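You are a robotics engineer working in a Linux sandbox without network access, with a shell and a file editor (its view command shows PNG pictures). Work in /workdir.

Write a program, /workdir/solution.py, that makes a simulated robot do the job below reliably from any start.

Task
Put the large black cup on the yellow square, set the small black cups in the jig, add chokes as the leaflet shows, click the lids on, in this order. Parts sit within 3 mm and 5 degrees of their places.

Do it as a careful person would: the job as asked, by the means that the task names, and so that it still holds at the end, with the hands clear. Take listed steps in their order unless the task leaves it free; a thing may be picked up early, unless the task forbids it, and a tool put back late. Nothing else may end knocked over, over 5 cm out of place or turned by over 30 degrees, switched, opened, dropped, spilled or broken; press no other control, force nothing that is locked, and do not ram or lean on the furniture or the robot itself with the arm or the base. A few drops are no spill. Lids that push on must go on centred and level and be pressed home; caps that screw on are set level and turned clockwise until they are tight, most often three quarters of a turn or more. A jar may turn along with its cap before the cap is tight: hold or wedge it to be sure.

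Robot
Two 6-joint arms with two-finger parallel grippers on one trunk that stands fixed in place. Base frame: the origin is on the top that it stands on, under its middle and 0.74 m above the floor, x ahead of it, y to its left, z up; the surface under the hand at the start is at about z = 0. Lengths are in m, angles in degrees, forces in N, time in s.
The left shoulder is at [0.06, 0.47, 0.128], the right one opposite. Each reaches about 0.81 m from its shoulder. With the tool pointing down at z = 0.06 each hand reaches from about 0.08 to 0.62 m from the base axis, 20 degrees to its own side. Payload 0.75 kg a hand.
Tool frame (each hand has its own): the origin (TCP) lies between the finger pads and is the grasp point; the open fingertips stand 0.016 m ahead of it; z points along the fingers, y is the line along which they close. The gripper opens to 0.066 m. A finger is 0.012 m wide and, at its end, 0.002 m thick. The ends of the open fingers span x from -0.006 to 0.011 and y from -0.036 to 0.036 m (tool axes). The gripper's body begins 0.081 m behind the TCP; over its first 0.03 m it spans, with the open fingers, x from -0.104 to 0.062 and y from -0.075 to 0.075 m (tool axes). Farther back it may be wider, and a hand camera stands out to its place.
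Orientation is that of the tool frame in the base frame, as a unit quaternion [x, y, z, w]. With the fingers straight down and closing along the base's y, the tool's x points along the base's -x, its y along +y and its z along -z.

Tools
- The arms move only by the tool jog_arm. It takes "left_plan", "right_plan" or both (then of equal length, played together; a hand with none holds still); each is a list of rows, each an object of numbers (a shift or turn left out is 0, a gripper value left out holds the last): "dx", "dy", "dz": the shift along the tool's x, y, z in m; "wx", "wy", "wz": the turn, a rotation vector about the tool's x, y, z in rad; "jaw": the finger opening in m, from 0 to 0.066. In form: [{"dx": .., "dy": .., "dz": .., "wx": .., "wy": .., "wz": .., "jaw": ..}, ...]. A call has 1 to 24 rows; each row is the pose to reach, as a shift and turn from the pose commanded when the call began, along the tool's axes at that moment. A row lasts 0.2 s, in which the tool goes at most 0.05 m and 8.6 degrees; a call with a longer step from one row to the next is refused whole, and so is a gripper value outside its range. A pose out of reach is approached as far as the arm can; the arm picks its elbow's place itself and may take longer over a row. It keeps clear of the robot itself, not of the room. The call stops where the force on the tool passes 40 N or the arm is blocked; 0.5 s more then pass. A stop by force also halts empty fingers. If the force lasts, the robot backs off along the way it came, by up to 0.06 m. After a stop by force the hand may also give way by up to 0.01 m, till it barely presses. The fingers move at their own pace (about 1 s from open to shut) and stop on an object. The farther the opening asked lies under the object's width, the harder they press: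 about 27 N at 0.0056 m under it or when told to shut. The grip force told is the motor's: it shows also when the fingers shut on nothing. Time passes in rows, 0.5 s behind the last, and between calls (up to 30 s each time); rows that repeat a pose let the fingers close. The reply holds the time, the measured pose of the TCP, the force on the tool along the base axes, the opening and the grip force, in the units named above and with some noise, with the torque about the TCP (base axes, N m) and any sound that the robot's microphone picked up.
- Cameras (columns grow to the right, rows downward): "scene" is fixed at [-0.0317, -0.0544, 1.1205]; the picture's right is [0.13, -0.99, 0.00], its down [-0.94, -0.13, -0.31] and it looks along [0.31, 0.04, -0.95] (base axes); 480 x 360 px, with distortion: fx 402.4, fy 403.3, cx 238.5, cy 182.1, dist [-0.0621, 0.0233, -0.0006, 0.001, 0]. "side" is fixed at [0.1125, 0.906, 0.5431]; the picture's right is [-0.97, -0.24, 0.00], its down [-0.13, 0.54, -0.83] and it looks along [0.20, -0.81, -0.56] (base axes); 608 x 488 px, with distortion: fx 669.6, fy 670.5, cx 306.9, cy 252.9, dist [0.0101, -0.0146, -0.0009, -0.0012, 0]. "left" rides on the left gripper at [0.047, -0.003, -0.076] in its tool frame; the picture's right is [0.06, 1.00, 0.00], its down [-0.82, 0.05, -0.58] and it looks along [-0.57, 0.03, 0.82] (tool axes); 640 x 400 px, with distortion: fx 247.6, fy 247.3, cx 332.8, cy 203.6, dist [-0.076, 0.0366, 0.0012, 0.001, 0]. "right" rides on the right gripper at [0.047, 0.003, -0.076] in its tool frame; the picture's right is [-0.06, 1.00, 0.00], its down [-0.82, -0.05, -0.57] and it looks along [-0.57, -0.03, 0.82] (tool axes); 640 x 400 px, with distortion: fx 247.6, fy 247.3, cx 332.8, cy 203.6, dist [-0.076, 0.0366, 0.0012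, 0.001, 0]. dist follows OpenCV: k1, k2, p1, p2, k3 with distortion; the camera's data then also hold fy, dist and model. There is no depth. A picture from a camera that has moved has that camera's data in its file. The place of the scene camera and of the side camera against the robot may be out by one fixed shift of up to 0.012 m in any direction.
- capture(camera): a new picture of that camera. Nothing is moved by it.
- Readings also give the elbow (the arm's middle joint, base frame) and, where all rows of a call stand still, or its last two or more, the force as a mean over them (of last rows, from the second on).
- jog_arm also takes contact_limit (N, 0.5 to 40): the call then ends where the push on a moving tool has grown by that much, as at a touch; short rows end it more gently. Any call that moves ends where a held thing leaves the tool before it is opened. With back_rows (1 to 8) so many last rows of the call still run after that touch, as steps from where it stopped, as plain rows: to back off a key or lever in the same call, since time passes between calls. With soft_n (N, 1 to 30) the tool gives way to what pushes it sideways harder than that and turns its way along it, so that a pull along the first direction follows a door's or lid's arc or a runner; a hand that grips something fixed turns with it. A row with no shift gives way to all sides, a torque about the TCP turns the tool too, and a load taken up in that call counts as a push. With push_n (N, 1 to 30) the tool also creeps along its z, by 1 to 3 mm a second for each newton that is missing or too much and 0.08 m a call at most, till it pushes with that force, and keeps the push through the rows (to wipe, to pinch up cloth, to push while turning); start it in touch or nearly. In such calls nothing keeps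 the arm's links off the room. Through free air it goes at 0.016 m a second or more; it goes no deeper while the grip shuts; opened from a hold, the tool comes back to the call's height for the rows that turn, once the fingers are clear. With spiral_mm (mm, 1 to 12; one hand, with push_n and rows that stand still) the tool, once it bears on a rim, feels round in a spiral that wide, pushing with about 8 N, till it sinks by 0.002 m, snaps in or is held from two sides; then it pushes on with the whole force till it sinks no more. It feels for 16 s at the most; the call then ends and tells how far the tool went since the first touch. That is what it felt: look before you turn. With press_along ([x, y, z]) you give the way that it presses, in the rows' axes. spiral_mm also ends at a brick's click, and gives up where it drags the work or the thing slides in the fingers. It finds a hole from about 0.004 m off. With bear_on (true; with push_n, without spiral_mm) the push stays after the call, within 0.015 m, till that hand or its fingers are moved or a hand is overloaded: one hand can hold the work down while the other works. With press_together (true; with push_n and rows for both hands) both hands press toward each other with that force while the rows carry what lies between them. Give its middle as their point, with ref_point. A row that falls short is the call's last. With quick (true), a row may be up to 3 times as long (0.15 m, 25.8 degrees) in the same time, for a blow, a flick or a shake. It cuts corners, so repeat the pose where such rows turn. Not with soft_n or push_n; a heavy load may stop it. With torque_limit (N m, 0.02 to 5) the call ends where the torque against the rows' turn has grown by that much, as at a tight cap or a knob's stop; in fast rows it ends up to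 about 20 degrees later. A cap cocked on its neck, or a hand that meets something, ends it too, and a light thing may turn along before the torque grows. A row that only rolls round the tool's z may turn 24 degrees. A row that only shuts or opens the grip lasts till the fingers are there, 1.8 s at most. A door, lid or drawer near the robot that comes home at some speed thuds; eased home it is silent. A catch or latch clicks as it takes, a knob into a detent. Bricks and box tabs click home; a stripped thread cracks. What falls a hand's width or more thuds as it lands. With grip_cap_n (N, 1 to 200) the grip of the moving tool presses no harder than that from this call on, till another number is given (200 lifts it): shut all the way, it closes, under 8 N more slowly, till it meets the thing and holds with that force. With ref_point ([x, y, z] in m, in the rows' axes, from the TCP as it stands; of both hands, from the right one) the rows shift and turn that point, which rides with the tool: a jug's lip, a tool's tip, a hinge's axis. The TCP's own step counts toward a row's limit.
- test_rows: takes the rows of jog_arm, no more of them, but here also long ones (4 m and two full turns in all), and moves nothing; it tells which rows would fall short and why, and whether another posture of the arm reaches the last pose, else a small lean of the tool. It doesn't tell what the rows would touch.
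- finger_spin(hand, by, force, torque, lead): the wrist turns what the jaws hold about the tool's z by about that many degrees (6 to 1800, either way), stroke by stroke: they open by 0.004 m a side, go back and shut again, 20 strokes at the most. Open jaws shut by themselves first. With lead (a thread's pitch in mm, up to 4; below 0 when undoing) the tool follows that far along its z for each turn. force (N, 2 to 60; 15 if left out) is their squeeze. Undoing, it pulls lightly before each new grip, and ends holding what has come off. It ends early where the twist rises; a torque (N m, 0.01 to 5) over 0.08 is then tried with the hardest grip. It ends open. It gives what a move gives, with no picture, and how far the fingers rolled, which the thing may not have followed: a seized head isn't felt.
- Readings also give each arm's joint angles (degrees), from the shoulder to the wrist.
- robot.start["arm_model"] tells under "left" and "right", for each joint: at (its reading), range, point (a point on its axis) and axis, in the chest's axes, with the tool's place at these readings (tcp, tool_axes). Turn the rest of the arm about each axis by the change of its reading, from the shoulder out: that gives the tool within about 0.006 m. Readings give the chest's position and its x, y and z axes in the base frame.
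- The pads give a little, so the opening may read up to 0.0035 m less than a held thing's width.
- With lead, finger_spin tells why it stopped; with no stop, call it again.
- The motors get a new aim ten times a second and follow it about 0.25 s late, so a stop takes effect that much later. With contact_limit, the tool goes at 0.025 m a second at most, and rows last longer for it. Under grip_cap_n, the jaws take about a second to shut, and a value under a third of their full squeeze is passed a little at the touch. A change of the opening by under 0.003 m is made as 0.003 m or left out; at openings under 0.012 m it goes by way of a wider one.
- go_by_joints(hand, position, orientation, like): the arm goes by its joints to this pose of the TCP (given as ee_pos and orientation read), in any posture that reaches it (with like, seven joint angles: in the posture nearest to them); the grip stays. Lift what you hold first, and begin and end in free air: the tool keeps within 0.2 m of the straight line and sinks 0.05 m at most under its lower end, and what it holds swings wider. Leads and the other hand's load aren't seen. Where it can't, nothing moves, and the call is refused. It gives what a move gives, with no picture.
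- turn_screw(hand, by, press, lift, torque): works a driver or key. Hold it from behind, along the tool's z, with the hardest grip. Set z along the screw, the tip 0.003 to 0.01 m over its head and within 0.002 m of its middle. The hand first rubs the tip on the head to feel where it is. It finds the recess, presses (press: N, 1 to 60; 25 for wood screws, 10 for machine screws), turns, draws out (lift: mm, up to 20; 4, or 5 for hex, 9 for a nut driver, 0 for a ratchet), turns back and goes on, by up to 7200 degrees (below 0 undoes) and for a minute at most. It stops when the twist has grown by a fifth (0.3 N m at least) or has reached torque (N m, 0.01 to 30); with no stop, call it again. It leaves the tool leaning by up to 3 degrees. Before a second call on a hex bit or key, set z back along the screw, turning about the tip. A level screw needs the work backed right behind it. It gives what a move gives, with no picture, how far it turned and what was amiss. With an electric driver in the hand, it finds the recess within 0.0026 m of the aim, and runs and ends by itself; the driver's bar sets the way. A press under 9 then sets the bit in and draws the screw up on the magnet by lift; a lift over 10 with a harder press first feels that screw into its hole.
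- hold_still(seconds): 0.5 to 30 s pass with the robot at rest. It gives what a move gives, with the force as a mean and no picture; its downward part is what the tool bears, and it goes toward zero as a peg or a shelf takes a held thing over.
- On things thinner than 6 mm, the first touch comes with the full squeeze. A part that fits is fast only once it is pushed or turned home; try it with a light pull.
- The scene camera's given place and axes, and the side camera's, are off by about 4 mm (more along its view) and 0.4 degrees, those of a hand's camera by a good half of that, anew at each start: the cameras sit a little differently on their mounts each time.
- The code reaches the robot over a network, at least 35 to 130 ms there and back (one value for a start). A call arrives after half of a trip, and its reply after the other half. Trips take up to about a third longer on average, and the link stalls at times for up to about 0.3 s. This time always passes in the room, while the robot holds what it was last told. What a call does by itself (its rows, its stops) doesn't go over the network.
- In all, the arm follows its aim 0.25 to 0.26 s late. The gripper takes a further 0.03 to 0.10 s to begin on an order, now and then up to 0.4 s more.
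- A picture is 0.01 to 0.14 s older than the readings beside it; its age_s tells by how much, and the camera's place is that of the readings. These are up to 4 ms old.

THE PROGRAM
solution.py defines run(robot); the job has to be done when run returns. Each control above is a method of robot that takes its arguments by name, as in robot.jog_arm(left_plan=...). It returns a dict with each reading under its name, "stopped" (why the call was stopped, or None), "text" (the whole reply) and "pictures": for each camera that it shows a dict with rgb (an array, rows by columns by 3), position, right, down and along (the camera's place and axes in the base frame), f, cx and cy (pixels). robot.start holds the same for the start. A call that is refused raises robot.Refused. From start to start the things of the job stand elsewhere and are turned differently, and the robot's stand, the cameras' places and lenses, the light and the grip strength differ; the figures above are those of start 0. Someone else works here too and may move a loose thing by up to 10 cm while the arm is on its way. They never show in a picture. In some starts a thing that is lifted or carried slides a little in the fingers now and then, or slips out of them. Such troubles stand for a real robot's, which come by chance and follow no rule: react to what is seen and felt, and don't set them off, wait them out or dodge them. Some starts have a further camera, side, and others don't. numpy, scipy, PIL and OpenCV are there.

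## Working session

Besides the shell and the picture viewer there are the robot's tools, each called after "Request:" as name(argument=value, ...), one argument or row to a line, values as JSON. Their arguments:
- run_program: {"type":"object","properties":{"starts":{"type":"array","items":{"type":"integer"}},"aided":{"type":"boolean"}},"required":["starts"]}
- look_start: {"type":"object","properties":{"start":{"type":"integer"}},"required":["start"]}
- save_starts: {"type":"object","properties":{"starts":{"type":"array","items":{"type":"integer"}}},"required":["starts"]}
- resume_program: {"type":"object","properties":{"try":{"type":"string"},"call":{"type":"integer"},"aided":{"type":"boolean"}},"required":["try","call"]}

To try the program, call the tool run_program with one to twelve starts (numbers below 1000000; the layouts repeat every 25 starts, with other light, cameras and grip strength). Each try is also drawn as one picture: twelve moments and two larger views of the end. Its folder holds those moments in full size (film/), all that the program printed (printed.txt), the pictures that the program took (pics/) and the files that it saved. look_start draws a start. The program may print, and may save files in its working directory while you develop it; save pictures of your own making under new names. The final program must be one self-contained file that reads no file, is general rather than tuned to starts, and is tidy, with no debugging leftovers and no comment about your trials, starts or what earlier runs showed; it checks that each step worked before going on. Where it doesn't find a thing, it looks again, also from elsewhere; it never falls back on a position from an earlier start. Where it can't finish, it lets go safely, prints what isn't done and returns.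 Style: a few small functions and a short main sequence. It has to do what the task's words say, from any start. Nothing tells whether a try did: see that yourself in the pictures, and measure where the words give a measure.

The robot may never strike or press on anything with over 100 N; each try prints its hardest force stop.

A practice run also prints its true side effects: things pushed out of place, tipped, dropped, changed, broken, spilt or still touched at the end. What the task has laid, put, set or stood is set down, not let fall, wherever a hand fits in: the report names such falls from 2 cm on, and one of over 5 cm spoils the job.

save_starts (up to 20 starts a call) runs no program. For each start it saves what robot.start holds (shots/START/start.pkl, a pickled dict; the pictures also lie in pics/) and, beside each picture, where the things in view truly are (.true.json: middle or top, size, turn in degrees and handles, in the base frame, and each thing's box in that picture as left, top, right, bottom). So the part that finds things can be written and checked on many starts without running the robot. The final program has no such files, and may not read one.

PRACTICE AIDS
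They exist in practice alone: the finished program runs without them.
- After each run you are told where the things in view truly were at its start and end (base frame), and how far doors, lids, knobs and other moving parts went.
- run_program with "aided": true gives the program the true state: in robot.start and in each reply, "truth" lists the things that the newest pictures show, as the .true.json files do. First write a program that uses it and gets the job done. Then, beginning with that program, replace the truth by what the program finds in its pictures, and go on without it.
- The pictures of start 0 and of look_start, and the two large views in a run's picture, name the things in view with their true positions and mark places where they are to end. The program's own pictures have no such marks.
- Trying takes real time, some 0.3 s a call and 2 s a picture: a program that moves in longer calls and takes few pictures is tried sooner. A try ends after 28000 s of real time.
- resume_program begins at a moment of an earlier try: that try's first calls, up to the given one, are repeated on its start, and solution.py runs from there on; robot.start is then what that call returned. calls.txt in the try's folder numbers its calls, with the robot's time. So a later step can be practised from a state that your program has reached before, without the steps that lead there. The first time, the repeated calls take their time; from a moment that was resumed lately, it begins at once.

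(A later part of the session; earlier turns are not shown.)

Request:
run_program(
  starts=[1000,1101,1202,1303,1404,1505,1606,1707,1808,1909,2010,2111],
  aided=false,
)

```text
start 1000: the program ran to its end; ended at 1092 s after 687 calls; force stops 0; side effects: none; picture: runs/028_start1000/film.png
truly, at the start (base frame, m): large black cup middle [0.419, -0.251, 0.063], turned 44.0 degrees; yellow square top [0.396, -0.38, 0.0], turned -90.0 degrees; small black cup middle [0.308, 0.164, 0.018], turned 111.0 degrees; red choke middle [0.213, 0.456, 0.011], turned 98.0 degrees; small black cup middle [0.137, 0.255, 0.018], turned -170.0 degrees; blue choke middle [0.464, 0.246, 0.011], turned -92.0 degrees; small black cup middle [0.134, -0.121, 0.018], turned -160.0 degrees; yellow choke middle [0.18, 0.104, 0.011], turned -144.0 degrees; small black cup middle [0.342, 0.34, 0.018], turned -46.0 degrees; green choke middle [0.035, 0.112, 0.011], turned 83.0 degrees; cream lid middle [0.168, -0.246, 0.012], turned -180.0 degrees; cream lid middle [0.452, -0.057, 0.012], turned -148.0 degrees; cream lid middle [0.251, -0.446, 0.012], turned 66.0 degrees; cream lid middle [0.262, -0.356, 0.012], turned -32.0 degrees; leaflet middle [0.62, 0.116, 0.133], turned -91.0 degrees; masking tape middle [0.606, -0.47, 0.013], turned -90.0 degrees
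truly, at the end (base frame, m): large black cup middle [0.397, -0.379, 0.063], turned 27.0 degrees; yellow square top [0.396, -0.38, 0.0], turned -90.0 degrees; small black cup middle [0.341, -0.005, 0.026], turned 102.0 degrees; red choke middle [0.341, -0.005, 0.023], turned -79.0 degrees; small black cup middle [0.251, -0.005, 0.026], turned -169.0 degrees; blue choke middle [0.341, -0.097, 0.023], turned -128.0 degrees; small black cup middle [0.341, -0.096, 0.026], turned 173.0 degrees; yellow choke middle [0.251, -0.005, 0.023], turned -144.0 degrees; small black cup middle [0.251, -0.095, 0.026], turned -92.0 degrees; green choke middle [0.25, -0.095, 0.023], turned 95.0 degrees; cream lid middle [0.341, -0.005, 0.05], turned 174.0 degrees; cream lid middle [0.341, -0.096, 0.05], turned -141.0 degrees; cream lid middle [0.251, -0.005, 0.05], turned 155.0 degrees; cream lid middle [0.251, -0.095, 0.05], turned -14.0 degrees; masking tape middle [0.606, -0.47, 0.013], turned -90.0 degrees
Done.

start 1101: the program ran to its end; ended at 808 s after 590 calls; force stops 0; side effects: none; picture: runs/028_start1101/film.png
truly, at the start (base frame, m): large black cup middle [0.628, -0.064, 0.063], turned 157.0 degrees; yellow square top [0.396, -0.28, 0.0], turned -90.0 degrees; small black cup middle [0.403, 0.372, 0.018], turned 80.0 degrees; red choke middle [0.237, 0.315, 0.011], turned -50.0 degrees; small black cup middle [0.091, 0.302, 0.018], turned 121.0 degrees; blue choke middle [0.445, 0.243, 0.011], turned -106.0 degrees; small black cup middle [0.321, 0.581, 0.018], turned -115.0 degrees; yellow choke middle [0.251, 0.218, 0.011], turned -138.0 degrees; small black cup middle [0.151, 0.162, 0.018], turned 90.0 degrees; green choke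 middle [0.243, 0.41, 0.011], turned -125.0 degrees; cream lid middle [0.359, -0.4, 0.012], turned -96.0 degrees; cream lid middle [0.122, 0.031, 0.012], turned 141.0 degrees; cream lid middle [0.191, -0.199, 0.012], turned 174.0 degrees; cream lid middle [0.367, -0.145, 0.012], turned -21.0 degrees; leaflet middle [0.599, 0.33, 0.133], turned -89.0 degrees; masking tape middle [0.606, -0.37, 0.013], turned -90.0 degrees
truly, at the end (base frame, m): large black cup middle [0.397, -0.279, 0.063], turned 150.0 degrees; yellow square top [0.396, -0.28, 0.0], turned -90.0 degrees; small black cup middle [0.341, 0.095, 0.026], turned -33.0 degrees; red choke middle [0.341, 0.096, 0.023], turned -63.0 degrees; small black cup middle [0.251, 0.006, 0.026], turned 168.0 degrees; blue choke middle [0.341, 0.005, 0.023], turned -132.0 degrees; small black cup middle [0.251, 0.095, 0.026], turned 159.0 degrees; yellow choke middle [0.25, 0.095, 0.023], turned -147.0 degrees; small black cup middle [0.341, 0.005, 0.026], turned 107.0 degrees; green choke middle [0.252, 0.005, 0.023], turned -162.0 degrees; cream lid middle [0.341, 0.005, 0.05], turned -63.0 degrees; cream lid middle [0.341, 0.095, 0.05], turned 125.0 degrees; cream lid middle [0.251, 0.095, 0.05], turned 178.0 degrees; cream lid middle [0.251, 0.006, 0.05], turned -14.0 degrees; leaflet middle [0.599, 0.33, 0.133], turned -89.0 degrees; masking tape middle [0.606, -0.37, 0.013], turned -90.0 degrees
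Trouble: the large cup is not where it was
Trouble: the small cup is not where it was
Trouble: the small cup is not where it was
Done.

start 1202: the program ran to its end; ended at 714 s after 510 calls; force stops 0; side effects: none; picture: runs/028_start1202/film.png
truly, at the start (base frame, m): large black cup middle [0.536, -0.105, 0.063], turned 41.0 degrees; yellow square top [0.396, -0.33, 0.0], turned -90.0 degrees; small black cup middle [0.346, 0.264, 0.018], turned 95.0 degrees; red choke middle [0.444, 0.458, 0.011], turned 81.0 degrees; small black cup middle [0.083, 0.194, 0.018], turned -61.0 degrees; blue choke middle [0.349, 0.336, 0.011], turned 21.0 degrees; small black cup middle [0.193, 0.254, 0.018], turned 95.0 degrees; yellow choke middle [0.266, 0.331, 0.011], turned -119.0 degrees; small black cup middle [0.448, 0.152, 0.018], turned 81.0 degrees; green choke middle [0.116, 0.08, 0.011], turned 114.0 degrees; cream lid middle [0.139, -0.208, 0.012], turned 162.0 degrees; cream lid middle [0.162, -0.117, 0.012], turned 126.0 degrees; cream lid middle [0.265, -0.423, 0.012], turned 101.0 degrees; cream lid middle [0.325, -0.166, 0.012], turned -154.0 degrees; leaflet middle [0.608, 0.281, 0.133], turned -93.0 degrees
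truly, at the end (base frame, m): large black cup middle [0.395, -0.329, 0.063], turned -20.0 degrees; yellow square top [0.396, -0.33, 0.0], turned -90.0 degrees; small black cup middle [0.34, -0.045, 0.026], turned 68.0 degrees; red choke middle [0.341, 0.045, 0.023], turned 25.0 degrees; small black cup middle [0.341, 0.045, 0.026], turned -35.0 degrees; blue choke middle [0.339, -0.045, 0.023], turned -18.0 degrees; small black cup middle [0.251, -0.045, 0.026], turned 84.0 degrees; yellow choke middle [0.251, 0.045, 0.023], turned -151.0 degrees; small black cup middle [0.251, 0.045, 0.026], turned 55.0 degrees; green choke middle [0.252, -0.045, 0.023], turned 110.0 degrees; cream lid middle [0.341, 0.045, 0.05], turned 151.0 degrees; cream lid middle [0.34, -0.045, 0.05], turned 108.0 degrees; cream lid middle [0.251, -0.045, 0.05], turned -174.0 degrees; cream lid middle [0.251, 0.045, 0.05], turned -133.0 degrees; leaflet middle [0.608, 0.281, 0.133], turned -93.0 degrees; masking tape middle [0.606, -0.42, 0.013], turned -90.0 degrees
Done.

start 1303: the program ran to its end; ended at 764 s after 570 calls; force stops 0; side effects: none; picture: runs/028_start1303/film.png
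truly, at the start (base frame, m): large black cup middle [0.636, -0.009, 0.063], turned 175.0 degrees; yellow square top [0.396, -0.23, 0.0], turned -90.0 degrees; small black cup middle [0.444, 0.242, 0.018], turned 34.0 degrees; red choke middle [0.287, 0.417, 0.011], turned -163.0 degrees; small black cup middle [0.225, 0.273, 0.018], turned -61.0 degrees; blue choke middle [0.443, 0.376, 0.011], turned 173.0 degrees; small black cup middle [0.341, 0.28, 0.018], turned -100.0 degrees; yellow choke middle [0.156, 0.614, 0.011], turned -121.0 degrees; small black cup middle [0.059, 0.199, 0.018], turned -136.0 degrees; green choke middle [0.406, 0.562, 0.011], turned 109.0 degrees; cream lid middle [0.508, -0.145, 0.012], turned -144.0 degrees; cream lid middle [0.403, -0.084, 0.012], turned -136.0 degrees; cream lid middle [0.28, -0.152, 0.012], turned 125.0 degrees; cream lid middle [0.148, -0.196, 0.012], turned 130.0 degrees; leaflet middle [0.61, 0.366, 0.133], turned -89.0 degrees; masking tape middle [0.606, -0.32, 0.013], turned -90.0 degrees
truly, at the end (base frame, m): large black cup middle [0.398, -0.231, 0.063], turned 100.0 degrees; yellow square top [0.396, -0.23, 0.0], turned -90.0 degrees; small black cup middle [0.341, 0.146, 0.026], turned 16.0 degrees; red choke middle [0.341, 0.147, 0.023], turned 161.0 degrees; small black cup middle [0.25, 0.145, 0.026], turned -70.0 degrees; blue choke middle [0.341, 0.054, 0.023], turned 131.0 degrees; small black cup middle [0.251, 0.054, 0.026], turned -130.0 degrees; yellow choke middle [0.251, 0.145, 0.023], turned 124.0 degrees; small black cup middle [0.341, 0.055, 0.026], turned -104.0 degrees; green choke middle [0.252, 0.054, 0.023], turned 30.0 degrees; cream lid middle [0.341, 0.055, 0.05], turned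 171.0 degrees; cream lid middle [0.25, 0.145, 0.05], turned -153.0 degrees; cream lid middle [0.341, 0.146, 0.05], turned 161.0 degrees; cream lid middle [0.251, 0.054, 0.05], turned 128.0 degrees; leaflet middle [0.61, 0.366, 0.133], turned -89.0 degrees; masking tape middle [0.606, -0.32, 0.013], turned -90.0 degrees
Done.

start 1404: the program ran to its end; ended at 630 s after 451 calls; force stops 0; side effects: none; picture: runs/028_start1404/film.png
truly, at the start (base frame, m): large black cup middle [0.508, -0.082, 0.063], turned 27.0 degrees; yellow square top [0.396, -0.33, 0.0], turned -90.0 degrees; small black cup middle [0.285, 0.205, 0.018], turned -164.0 degrees; red choke middle [0.151, 0.251, 0.011], turned 84.0 degrees; small black cup middle [0.131, -0.044, 0.018], turned -64.0 degrees; blue choke middle [0.399, 0.388, 0.011], turned -3.0 degrees; small black cup middle [0.243, 0.287, 0.018], turned -105.0 degrees; yellow choke middle [0.457, 0.302, 0.011], turned -92.0 degrees; small black cup middle [0.255, 0.458, 0.018], turned -160.0 degrees; green choke middle [0.333, 0.528, 0.011], turned 124.0 degrees; cream lid middle [0.178, -0.381, 0.012], turned 13.0 degrees; cream lid middle [0.214, -0.211, 0.012], turned 134.0 degrees; cream lid middle [0.306, -0.19, 0.012], turned 63.0 degrees; cream lid middle [0.291, -0.295, 0.012], turned 0.0 degrees; leaflet middle [0.605, 0.243, 0.133], turned -86.0 degrees
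truly, at the end (base frame, m): large black cup middle [0.398, -0.33, 0.063], turned -36.0 degrees; yellow square top [0.396, -0.33, 0.0], turned -90.0 degrees; small black cup middle [0.252, -0.045, 0.026], turned 177.0 degrees; red choke middle [0.341, 0.044, 0.023], turned 97.0 degrees; small black cup middle [0.341, -0.045, 0.026], turned -59.0 degrees; blue choke middle [0.341, -0.045, 0.023], turned -50.0 degrees; small black cup middle [0.251, 0.045, 0.026], turned -127.0 degrees; yellow choke middle [0.252, 0.046, 0.023], turned -150.0 degrees; small black cup middle [0.341, 0.045, 0.026], turned 147.0 degrees; green choke middle [0.251, -0.044, 0.023], turned 42.0 degrees; cream lid middle [0.252, -0.045, 0.05], turned 12.0 degrees; cream lid middle [0.341, 0.045, 0.05], turned 135.0 degrees; cream lid middle [0.251, 0.045, 0.05], turned 83.0 degrees; cream lid middle [0.341, -0.045, 0.05], turned 18.0 degrees; masking tape middle [0.606, -0.42, 0.013], turned -90.0 degrees; leaflet middle [0.605, 0.243, 0.133], turned -86.0 degrees
Done.

start 1505: the program ran to its end; ended at 813 s after 614 calls; force stops 0; side effects: none; picture: runs/028_start1505/film.png
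truly, at the start (base frame, m): large black cup middle [0.577, -0.092, 0.063], turned 96.0 degrees; yellow square top [0.396, -0.33, 0.0], turned -90.0 degrees; small black cup middle [0.025, 0.247, 0.018], turned -46.0 degrees; red choke middle [0.336, 0.317, 0.011], turned -41.0 degrees; small black cup middle [0.15, -0.005, 0.018], turned 79.0 degrees; blue choke middle [0.394, 0.414, 0.011], turned 100.0 degrees; small black cup middle [0.312, 0.194, 0.018], turned -89.0 degrees; yellow choke middle [0.311, 0.472, 0.011], turned -178.0 degrees; small black cup middle [0.43, 0.174, 0.018], turned -30.0 degrees; green choke middle [0.105, 0.141, 0.011], turned -94.0 degrees; cream lid middle [0.225, -0.183, 0.012], turned -80.0 degrees; cream lid middle [0.305, -0.169, 0.012], turned 4.0 degrees; cream lid middle [0.128, -0.192, 0.012], turned -161.0 degrees; cream lid middle [0.488, -0.227, 0.012], turned 151.0 degrees; leaflet middle [0.607, 0.254, 0.133], turned -83.0 degrees
truly, at the end (base frame, m): large black cup middle [0.394, -0.33, 0.063], turned 70.0 degrees; yellow square top [0.396, -0.33, 0.0], turned -90.0 degrees; small black cup middle [0.341, 0.044, 0.026], turned -4.0 degrees; red choke middle [0.341, 0.044, 0.023], turned -74.0 degrees; small black cup middle [0.341, -0.045, 0.026], turned 55.0 degrees; blue choke middle [0.341, -0.045, 0.023], turned 46.0 degrees; small black cup middle [0.251, 0.044, 0.026], turned -108.0 degrees; yellow choke middle [0.25, 0.045, 0.023], turned 112.0 degrees; small black cup middle [0.251, -0.045, 0.026], turned -61.0 degrees; green choke middle [0.251, -0.044, 0.023], turned -83.0 degrees; cream lid middle [0.341, -0.045, 0.05], turned -86.0 degrees; cream lid middle [0.251, 0.044, 0.05], turned 23.0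 degrees; cream lid middle [0.341, 0.044, 0.05], turned -176.0 degrees; cream lid middle [0.251, -0.045, 0.05], turned -158.0 degrees; masking tape middle [0.606, -0.42, 0.013], turned -90.0 degrees; leaflet middle [0.607, 0.254, 0.133], turned -83.0 degrees
Trouble: the small cup is not where it was
Done.

start 1606: the program ran to its end; ended at 718 s after 532 calls; force stops 0; side effects: none; picture: runs/028_start1606/film.png
truly, at the start (base frame, m): large black cup middle [0.466, -0.152, 0.063], turned -142.0 degrees; yellow square top [0.396, -0.43, 0.0], turned -90.0 degrees; small black cup middle [0.133, -0.026, 0.018], turned -113.0 degrees; red choke middle [0.324, 0.046, 0.011], turned -91.0 degrees; small black cup middle [0.337, 0.13, 0.018], turned -139.0 degrees; blue choke middle [0.079, -0.14, 0.011], turned 66.0 degrees; small black cup middle [0.391, 0.353, 0.018], turned 101.0 degrees; yellow choke middle [0.451, 0.097, 0.011], turned 38.0 degrees; small black cup middle [0.172, 0.098, 0.018], turned -2.0 degrees; green choke middle [0.157, 0.267, 0.011], turned 127.0 degrees; cream lid middle [0.225, -0.457, 0.012], turned 49.0 degrees; cream lid middle [0.345, -0.288, 0.012], turned -98.0 degrees; cream lid middle [0.142, -0.297, 0.012], turned 173.0 degrees; cream lid middle [0.482, -0.301, 0.012], turned -60.0 degrees; masking tape middle [0.606, -0.52, 0.013], turned -90.0 degrees; leaflet middle [0.61, 0.181, 0.133], turned -87.0 degrees
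truly, at the end (base frame, m): large black cup middle [0.396, -0.431, 0.063], turned -179.0 degrees; yellow square top [0.396, -0.43, 0.0], turned -90.0 degrees; small black cup middle [0.341, -0.144, 0.026], turned -117.0 degrees; red choke middle [0.341, -0.056, 0.023], turned -98.0 degrees; small black cup middle [0.251, -0.055, 0.026], turned -172.0 degrees; blue choke middle [0.342, -0.144, 0.023], turned 29.0 degrees; small black cup middle [0.341, -0.055, 0.026], turned 57.0 degrees; yellow choke middle [0.252, -0.056, 0.023], turned 10.0 degrees; small black cup middle [0.251, -0.144, 0.026], turned -22.0 degrees; green choke middle [0.252, -0.144, 0.023], turned 150.0 degrees; cream lid middle [0.251, -0.144, 0.05], turned 58.0 degrees; cream lid middle [0.341, -0.144, 0.05], turned -97.0 degrees; cream lid middle [0.251, -0.055, 0.05], turned 170.0 degrees; cream lid middle [0.341, -0.055, 0.05], turned -23.0 degrees; masking tape middle [0.606, -0.52, 0.013], turned -90.0 degrees; leaflet middle [0.61, 0.181, 0.133], turned -87.0 degrees
Trouble: the small cup is not where it was
Trouble: the small cup is not where it was
Done.

start 1707: the program ran to its end; ended at 636 s after 457 calls; force stops 0; side effects: none; picture: runs/028_start1707/film.png
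truly, at the start (base frame, m): large black cup middle [0.519, -0.081, 0.063], turned 61.0 degrees; yellow square top [0.396, -0.28, 0.0], turned -90.0 degrees; small black cup middle [0.216, 0.328, 0.018], turned -30.0 degrees; red choke middle [0.314, 0.253, 0.011], turned -86.0 degrees; small black cup middle [0.42, 0.257, 0.018], turned 33.0 degrees; blue choke middle [0.115, 0.283, 0.011], turned 101.0 degrees; small black cup middle [0.305, 0.34, 0.018], turned -103.0 degrees; yellow choke middle [0.435, 0.399, 0.011], turned -19.0 degrees; small black cup middle [0.213, -0.12, 0.018], turned -76.0 degrees; green choke middle [0.429, 0.079, 0.011], turned 63.0 degrees; cream lid middle [0.126, 0.03, 0.012], turned -93.0 degrees; cream lid middle [0.167, -0.304, 0.012], turned -10.0 degrees; cream lid middle [0.265, -0.337, 0.012], turned -179.0 degrees; cream lid middle [0.317, -0.123, 0.012], turned 149.0 degrees; leaflet middle [0.606, 0.335, 0.133], turned -96.0 degrees; masking tape middle [0.606, -0.37, 0.013], turned -90.0 degrees
truly, at the end (base frame, m): large black cup middle [0.395, -0.28, 0.063], turned 36.0 degrees; yellow square top [0.396, -0.28, 0.0], turned -90.0 degrees; small black cup middle [0.251, 0.005, 0.026], turned -57.0 degrees; red choke middle [0.342, 0.094, 0.023], turned -102.0 degrees; small black cup middle [0.341, 0.005, 0.026], turned 3.0 degrees; blue choke middle [0.342, 0.004, 0.023], turned 144.0 degrees; small black cup middle [0.341, 0.095, 0.026], turned -131.0 degrees; yellow choke middle [0.251, 0.095, 0.023], turned -74.0 degrees; small black cup middle [0.251, 0.095, 0.026], turned -70.0 degrees; green choke middle [0.251, 0.004, 0.023], turned 41.0 degrees; cream lid middle [0.341, 0.095, 0.05], turned -34.0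 degrees; cream lid middle [0.341, 0.005, 0.05], turned -22.0 degrees; cream lid middle [0.251, 0.005, 0.05], turned 169.0 degrees; cream lid middle [0.251, 0.095, 0.05], turned 168.0 degrees; leaflet middle [0.606, 0.335, 0.133], turned -96.0 degrees; masking tape middle [0.606, -0.37, 0.013], turned -90.0 degrees
Done.

start 1808: the program ran to its end; ended at 634 s after 479 calls; force stops 0; side effects: none; picture: runs/028_start1808/film.png
truly, at the start (base frame, m): large black cup middle [0.606, -0.11, 0.063], turned -110.0 degrees; yellow square top [0.396, -0.33, 0.0], turned -90.0 degrees; small black cup middle [0.376, 0.373, 0.018], turned 68.0 degrees; red choke middle [0.414, 0.232, 0.011], turned -94.0 degrees; small black cup middle [0.127, 0.212, 0.018], turned 82.0 degrees; blue choke middle [0.232, 0.172, 0.011], turned -161.0 degrees; small black cup middle [0.33, 0.18, 0.018], turned -78.0 degrees; yellow choke middle [0.293, 0.281, 0.011], turned -118.0 degrees; small black cup middle [0.077, 0.118, 0.018], turned 8.0 degrees; green choke middle [0.246, 0.532, 0.011], turned 9.0 degrees; cream lid middle [0.251, -0.171, 0.012], turned 44.0 degrees; cream lid middle [0.422, 0.159, 0.012], turned 77.0 degrees; cream lid middle [0.209, -0.287, 0.012], turned 18.0 degrees; cream lid middle [0.366, -0.152, 0.012], turned 101.0 degrees; leaflet middle [0.571, 0.23, 0.133], turned -89.0 degrees
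truly, at the end (base frame, m): large black cup middle [0.397, -0.33, 0.063], turned -133.0 degrees; yellow square top [0.396, -0.33, 0.0], turned -90.0 degrees; small black cup middle [0.251, 0.045, 0.026], turned 20.0 degrees; red choke middle [0.341, 0.045, 0.023], turned -117.0 degrees; small black cup middle [0.341, 0.045, 0.026], turned 101.0 degrees; blue choke middle [0.342, -0.044, 0.023], turned -166.0 degrees; small black cup middle [0.251, -0.045, 0.026], turned -99.0 degrees; yellow choke middle [0.25, 0.045, 0.023], turned -145.0 degrees; small black cup middle [0.341, -0.044, 0.026], turned 32.0 degrees; green choke middle [0.252, -0.045, 0.023], turned -49.0 degrees; cream lid middle [0.341, 0.045, 0.05], turned 50.0 degrees; cream lid middle [0.251, 0.045, 0.05], turned 53.0 degrees; cream lid middle [0.341, -0.044, 0.05], turned 24.0 degrees; cream lid middle [0.251, -0.045, 0.05], turned 121.0 degrees; masking tape middle [0.606, -0.42, 0.013], turned -90.0 degrees; leaflet middle [0.571, 0.23, 0.133], turned -89.0 degrees
Done.

start 1909: the program ran to its end; ended at 662 s after 476 calls; force stops 0; side effects: none; picture: runs/028_start1909/film.png
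truly, at the start (base frame, m): large black cup middle [0.488, -0.08, 0.063], turned -178.0 degrees; yellow square top [0.396, -0.33, 0.0], turned -90.0 degrees; small black cup middle [0.15, 0.359, 0.018], turned 134.0 degrees; red choke middle [0.059, 0.139, 0.011], turned -33.0 degrees; small black cup middle [0.316, 0.162, 0.018], turned -1.0 degrees; blue choke middle [0.428, 0.181, 0.011], turned -47.0 degrees; small black cup middle [0.269, 0.423, 0.018], turned 121.0 degrees; yellow choke middle [0.242, 0.332, 0.011], turned -8.0 degrees; small black cup middle [0.403, 0.311, 0.018], turned 143.0 degrees; green choke middle [0.29, 0.235, 0.011], turned 163.0 degrees; cream lid middle [0.16, -0.162, 0.012], turned 143.0 degrees; cream lid middle [0.28, -0.171, 0.012], turned 17.0 degrees; cream lid middle [0.247, -0.358, 0.012], turned 169.0 degrees; cream lid middle [0.437, -0.205, 0.012], turned 33.0 degrees; masking tape middle [0.606, -0.42, 0.013], turned -90.0 degrees; leaflet middle [0.588, 0.222, 0.133], turned -92.0 degrees
truly, at the end (base frame, m): large black cup middle [0.397, -0.329, 0.063], turned 137.0 degrees; yellow square top [0.396, -0.33, 0.0], turned -90.0 degrees; small black cup middle [0.251, 0.044, 0.026], turned 90.0 degrees; red choke middle [0.342, 0.044, 0.023], turned -14.0 degrees; small black cup middle [0.251, -0.044, 0.026], turned -24.0 degrees; blue choke middle [0.341, -0.045, 0.023], turned -72.0 degrees; small black cup middle [0.341, -0.044, 0.026], turned 72.0 degrees; yellow choke middle [0.251, 0.043, 0.023], turned -34.0 degrees; small black cup middle [0.341, 0.045, 0.026], turned 110.0 degrees; green choke middle [0.252, -0.045, 0.023], turned 137.0 degrees; cream lid middle [0.251, 0.044, 0.05], turned 141.0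 degrees; cream lid middle [0.341, 0.045, 0.05], turned 25.0 degrees; cream lid middle [0.341, -0.044, 0.05], turned 165.0 degrees; cream lid middle [0.251, -0.044, 0.05], turned 63.0 degrees; masking tape middle [0.606, -0.42, 0.013], turned -90.0 degrees; leaflet middle [0.588, 0.222, 0.133], turned -92.0 degrees
Done.

start 2010: the program ran to its end; ended at 829 s after 612 calls; force stops 0; side effects: none; picture: runs/028_start2010/film.png
truly, at the start (base frame, m): large black cup middle [0.55, -0.139, 0.063], turned -174.0 degrees; yellow square top [0.396, -0.33, 0.0], turned -90.0 degrees; small black cup middle [0.277, 0.431, 0.018], turned -162.0 degrees; red choke middle [0.281, 0.183, 0.011], turned -176.0 degrees; small black cup middle [0.169, 0.374, 0.018], turned -85.0 degrees; blue choke middle [0.323, 0.335, 0.011], turned -119.0 degrees; small black cup middle [0.03, 0.158, 0.018], turned -20.0 degrees; yellow choke middle [0.391, 0.19, 0.011], turned 102.0 degrees; small black cup middle [0.401, 0.371, 0.018], turned 101.0 degrees; green choke middle [0.233, 0.25, 0.011], turned -14.0 degrees; cream lid middle [0.231, -0.187, 0.012], turned -88.0 degrees; cream lid middle [0.411, -0.185, 0.012], turned 148.0 degrees; cream lid middle [0.324, -0.159, 0.012], turned -27.0 degrees; cream lid middle [0.207, -0.37, 0.012], turned -136.0 degrees; leaflet middle [0.568, 0.255, 0.133], turned -86.0 degrees; masking tape middle [0.606, -0.42, 0.013], turned -90.0 degrees
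truly, at the end (base frame, m): large black cup middle [0.397, -0.331, 0.063], turned 126.0 degrees; yellow square top [0.396, -0.33, 0.0], turned -90.0 degrees; small black cup middle [0.251, -0.045, 0.026], turned 136.0 degrees; red choke middle [0.341, 0.045, 0.023], turned 178.0 degrees; small black cup middle [0.251, 0.044, 0.026], turned -95.0 degrees; blue choke middle [0.341, -0.047, 0.023], turned -154.0 degrees; small black cup middle [0.341, 0.044, 0.026], turned 3.0 degrees; yellow choke middle [0.251, 0.045, 0.023], turned 75.0 degrees; small black cup middle [0.341, -0.046, 0.026], turned 54.0 degrees; green choke middle [0.251, -0.043, 0.023], turned -33.0 degrees; cream lid middle [0.251, 0.044, 0.05], turned -77.0 degrees; cream lid middle [0.341, -0.046, 0.05], turned 165.0 degrees; cream lid middle [0.341, 0.044, 0.05], turned -15.0 degrees; cream lid middle [0.251, -0.045, 0.05], turned -134.0 degrees; leaflet middle [0.568, 0.255, 0.133], turned -86.0 degrees; masking tape middle [0.606, -0.42, 0.013], turned -90.0 degrees
Trouble: the large cup is not where it was
Done.

start 2111: the program ran to its end; ended at 605 s after 458 calls; force stops 0; side effects: none; picture: runs/028_start2111/film.png
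truly, at the start (base frame, m): large black cup middle [0.489, -0.028, 0.063], turned -95.0 degrees; yellow square top [0.396, -0.33, 0.0], turned -90.0 degrees; small black cup middle [0.198, 0.194, 0.018], turned -110.0 degrees; red choke middle [0.105, 0.098, 0.011], turned 156.0 degrees; small black cup middle [0.386, 0.518, 0.018], turned 174.0 degrees; blue choke middle [0.439, 0.35, 0.011], turned 165.0 degrees; small black cup middle [0.255, 0.292, 0.018], turned -135.0 degrees; yellow choke middle [0.434, 0.121, 0.011], turned -22.0 degrees; small black cup middle [0.317, 0.198, 0.018], turned -15.0 degrees; green choke middle [0.109, 0.21, 0.011], turned 169.0 degrees; cream lid middle [0.231, -0.352, 0.012], turned 39.0 degrees; cream lid middle [0.374, -0.211, 0.012], turned 43.0 degrees; cream lid middle [0.074, -0.167, 0.012], turned -83.0 degrees; cream lid middle [0.12, -0.018, 0.012], turned 3.0 degrees; leaflet middle [0.59, 0.283, 0.133], turned -91.0 degrees
truly, at the end (base frame, m): large black cup middle [0.398, -0.33, 0.063], turned -150.0 degrees; yellow square top [0.396, -0.33, 0.0], turned -90.0 degrees; small black cup middle [0.251, 0.044, 0.026], turned -53.0 degrees; red choke middle [0.34, 0.046, 0.023], turned -179.0 degrees; small black cup middle [0.341, 0.045, 0.026], turned 108.0 degrees; blue choke middle [0.341, -0.044, 0.023], turned 121.0 degrees; small black cup middle [0.341, -0.045, 0.026], turned -155.0 degrees; yellow choke middle [0.25, 0.045, 0.023], turned -46.0 degrees; small black cup middle [0.251, -0.045, 0.026], turned -41.0 degrees; green choke middle [0.252, -0.045, 0.023], turned 180.0 degrees; cream lid middle [0.341, -0.045, 0.05], turned 32.0 degrees; cream lid middle [0.251, -0.045, 0.05], turned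 54.0 degrees; cream lid middle [0.251, 0.044, 0.05], turned -100.0 degrees; cream lid middle [0.341, 0.045, 0.05], turned 0.0 degrees; leaflet middle [0.59, 0.283, 0.133], turned -91.0 degrees; masking tape middle [0.606, -0.42, 0.013], turned -90.0 degrees
Trouble: the small cup is not where it was
Done.
```

View /workdir/runs/028_start1000/film.png

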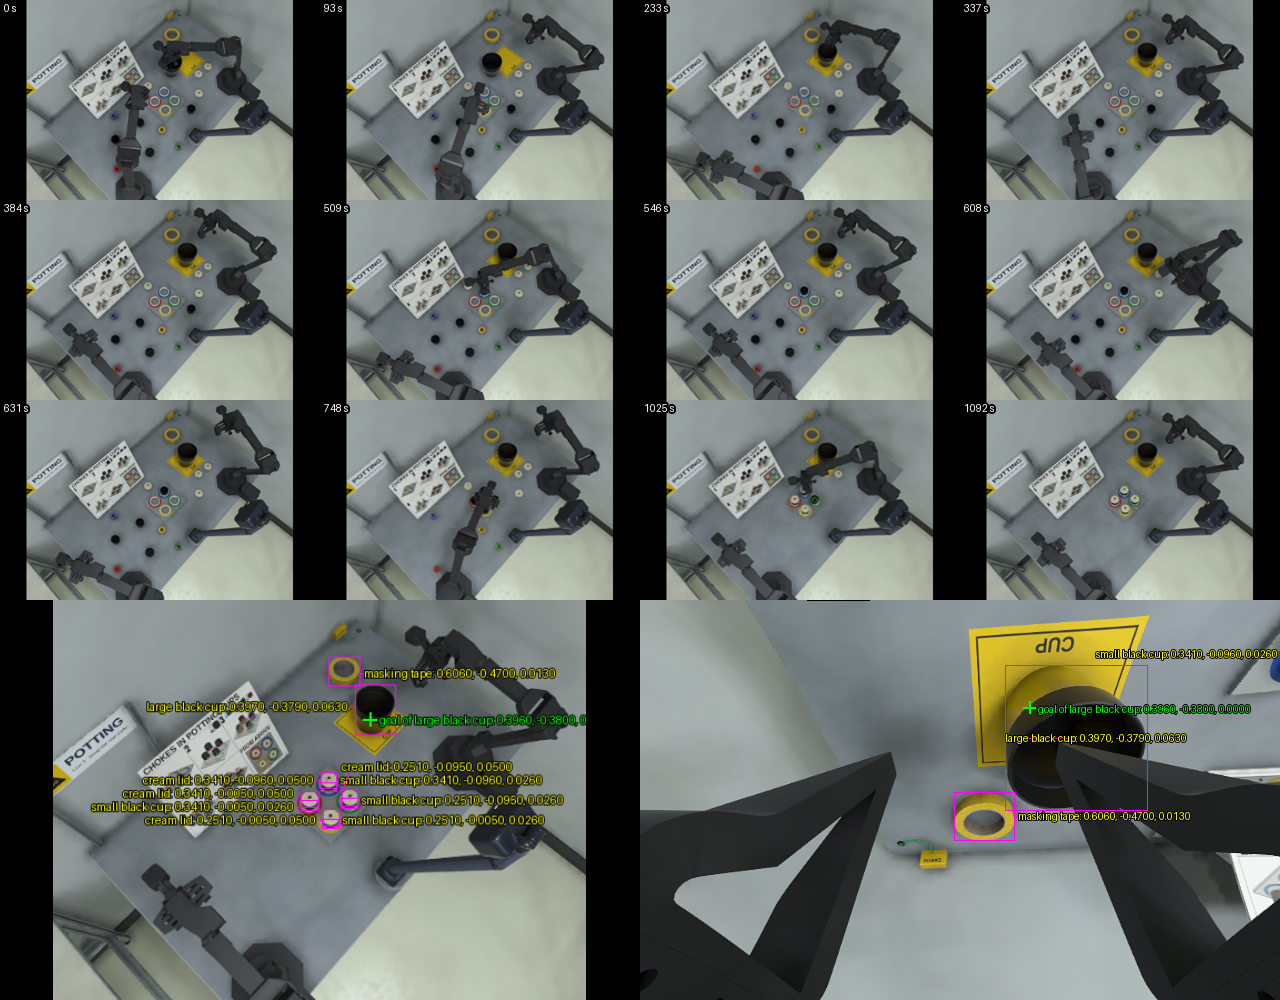

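```bash
cd /workdir; ls runs/028_start1000; head -3 runs/028_start1000/calls.txt | cut -c1-200; grep -n "scene" runs/028_start1000/calls.txt | cut -c1-70 | awk '{printf "%s | ", $0} END {print ""}' | cut -c1-3500; for d in runs/028_*; do echo $d $(grep -c scene $d/calls.txt); done
```

```text
calls.txt
film
film.png
pics
printed.txt
solution.py
1 0.8 s go_by_joints
2 1.6 s go_by_joints
3 6.8 s jog_arm

runs/028_start1000 0
runs/028_start1101 0
runs/028_start1202 0
runs/028_start1303 0
runs/028_start1404 0
runs/028_start1505 0
runs/028_start1606 0
runs/028_start1707 0
runs/028_start1808 0
runs/028_start1909 0
runs/028_start2010 0
runs/028_start2111 0
```

```bash
cd /workdir; for d in runs/028_*; do echo -n "$(basename $d):$(ls $d/pics | grep -c 'scene.png') "; done; echo; ls runs/028_start1000/pics | grep scene.png | tr '\n' ' '; ls runs/028_start1000/pics | head -5; cat runs/028_start1000/pics/$(ls runs/028_start1000/pics | grep scene.json | head -1)
```

```text
028_start1000:64 028_start1101:15 028_start1202:4 028_start1303:6 028_start1404:5 028_start1505:12 028_start1606:6 028_start1707:4 028_start1808:4 028_start1909:4 028_start2010:6 028_start2111:7 
000_scene.png 006_scene.png 048_scene.png 049_scene.png 052_scene.png 058_scene.png 063_scene.png 066_scene.png 069_scene.png 074_scene.png 080_scene.png 087_scene.png 093_scene.png 098_scene.png 102_scene.png 106_scene.png 110_scene.png 113_scene.png 147_scene.png 151_scene.png 155_scene.png 159_scene.png 162_scene.png 165_scene.png 169_scene.png 174_scene.png 180_scene.png 185_scene.png 189_scene.png 193_scene.png 197_scene.png 201_scene.png 204_scene.png 208_scene.png 211_scene.png 215_scene.png 219_scene.png 222_scene.png 225_scene.png 229_scene.png 234_scene.png 240_scene.png 245_scene.png 249_scene.png 253_scene.png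 257_scene.png 261_scene.png 264_scene.png 297_scene.png 302_scene.png 306_scene.png 310_scene.png 313_scene.png 316_scene.png 320_scene.png 325_scene.png 331_scene.png 336_scene.png 340_scene.png 344_scene.png 348_scene.png 352_scene.png 355_scene.png 391_scene.png 000_left.json
000_left.png
000_right.json
000_right.png
000_scene.json
{"position": [-0.0699, 0.3898, 1.415], "right": [-0.7366, -0.6763, 0.0], "down": [-0.6275, 0.6835, -0.373], "along": [0.2523, -0.2747, -0.9278], "f": 420.5, "cx": 238.5, "cy": 182.1, "fy": 421.5, "dist": [-0.0621, 0.0233, -0.0006, 0.001, 0], "model": "radial", "age_s": 0.042}
```

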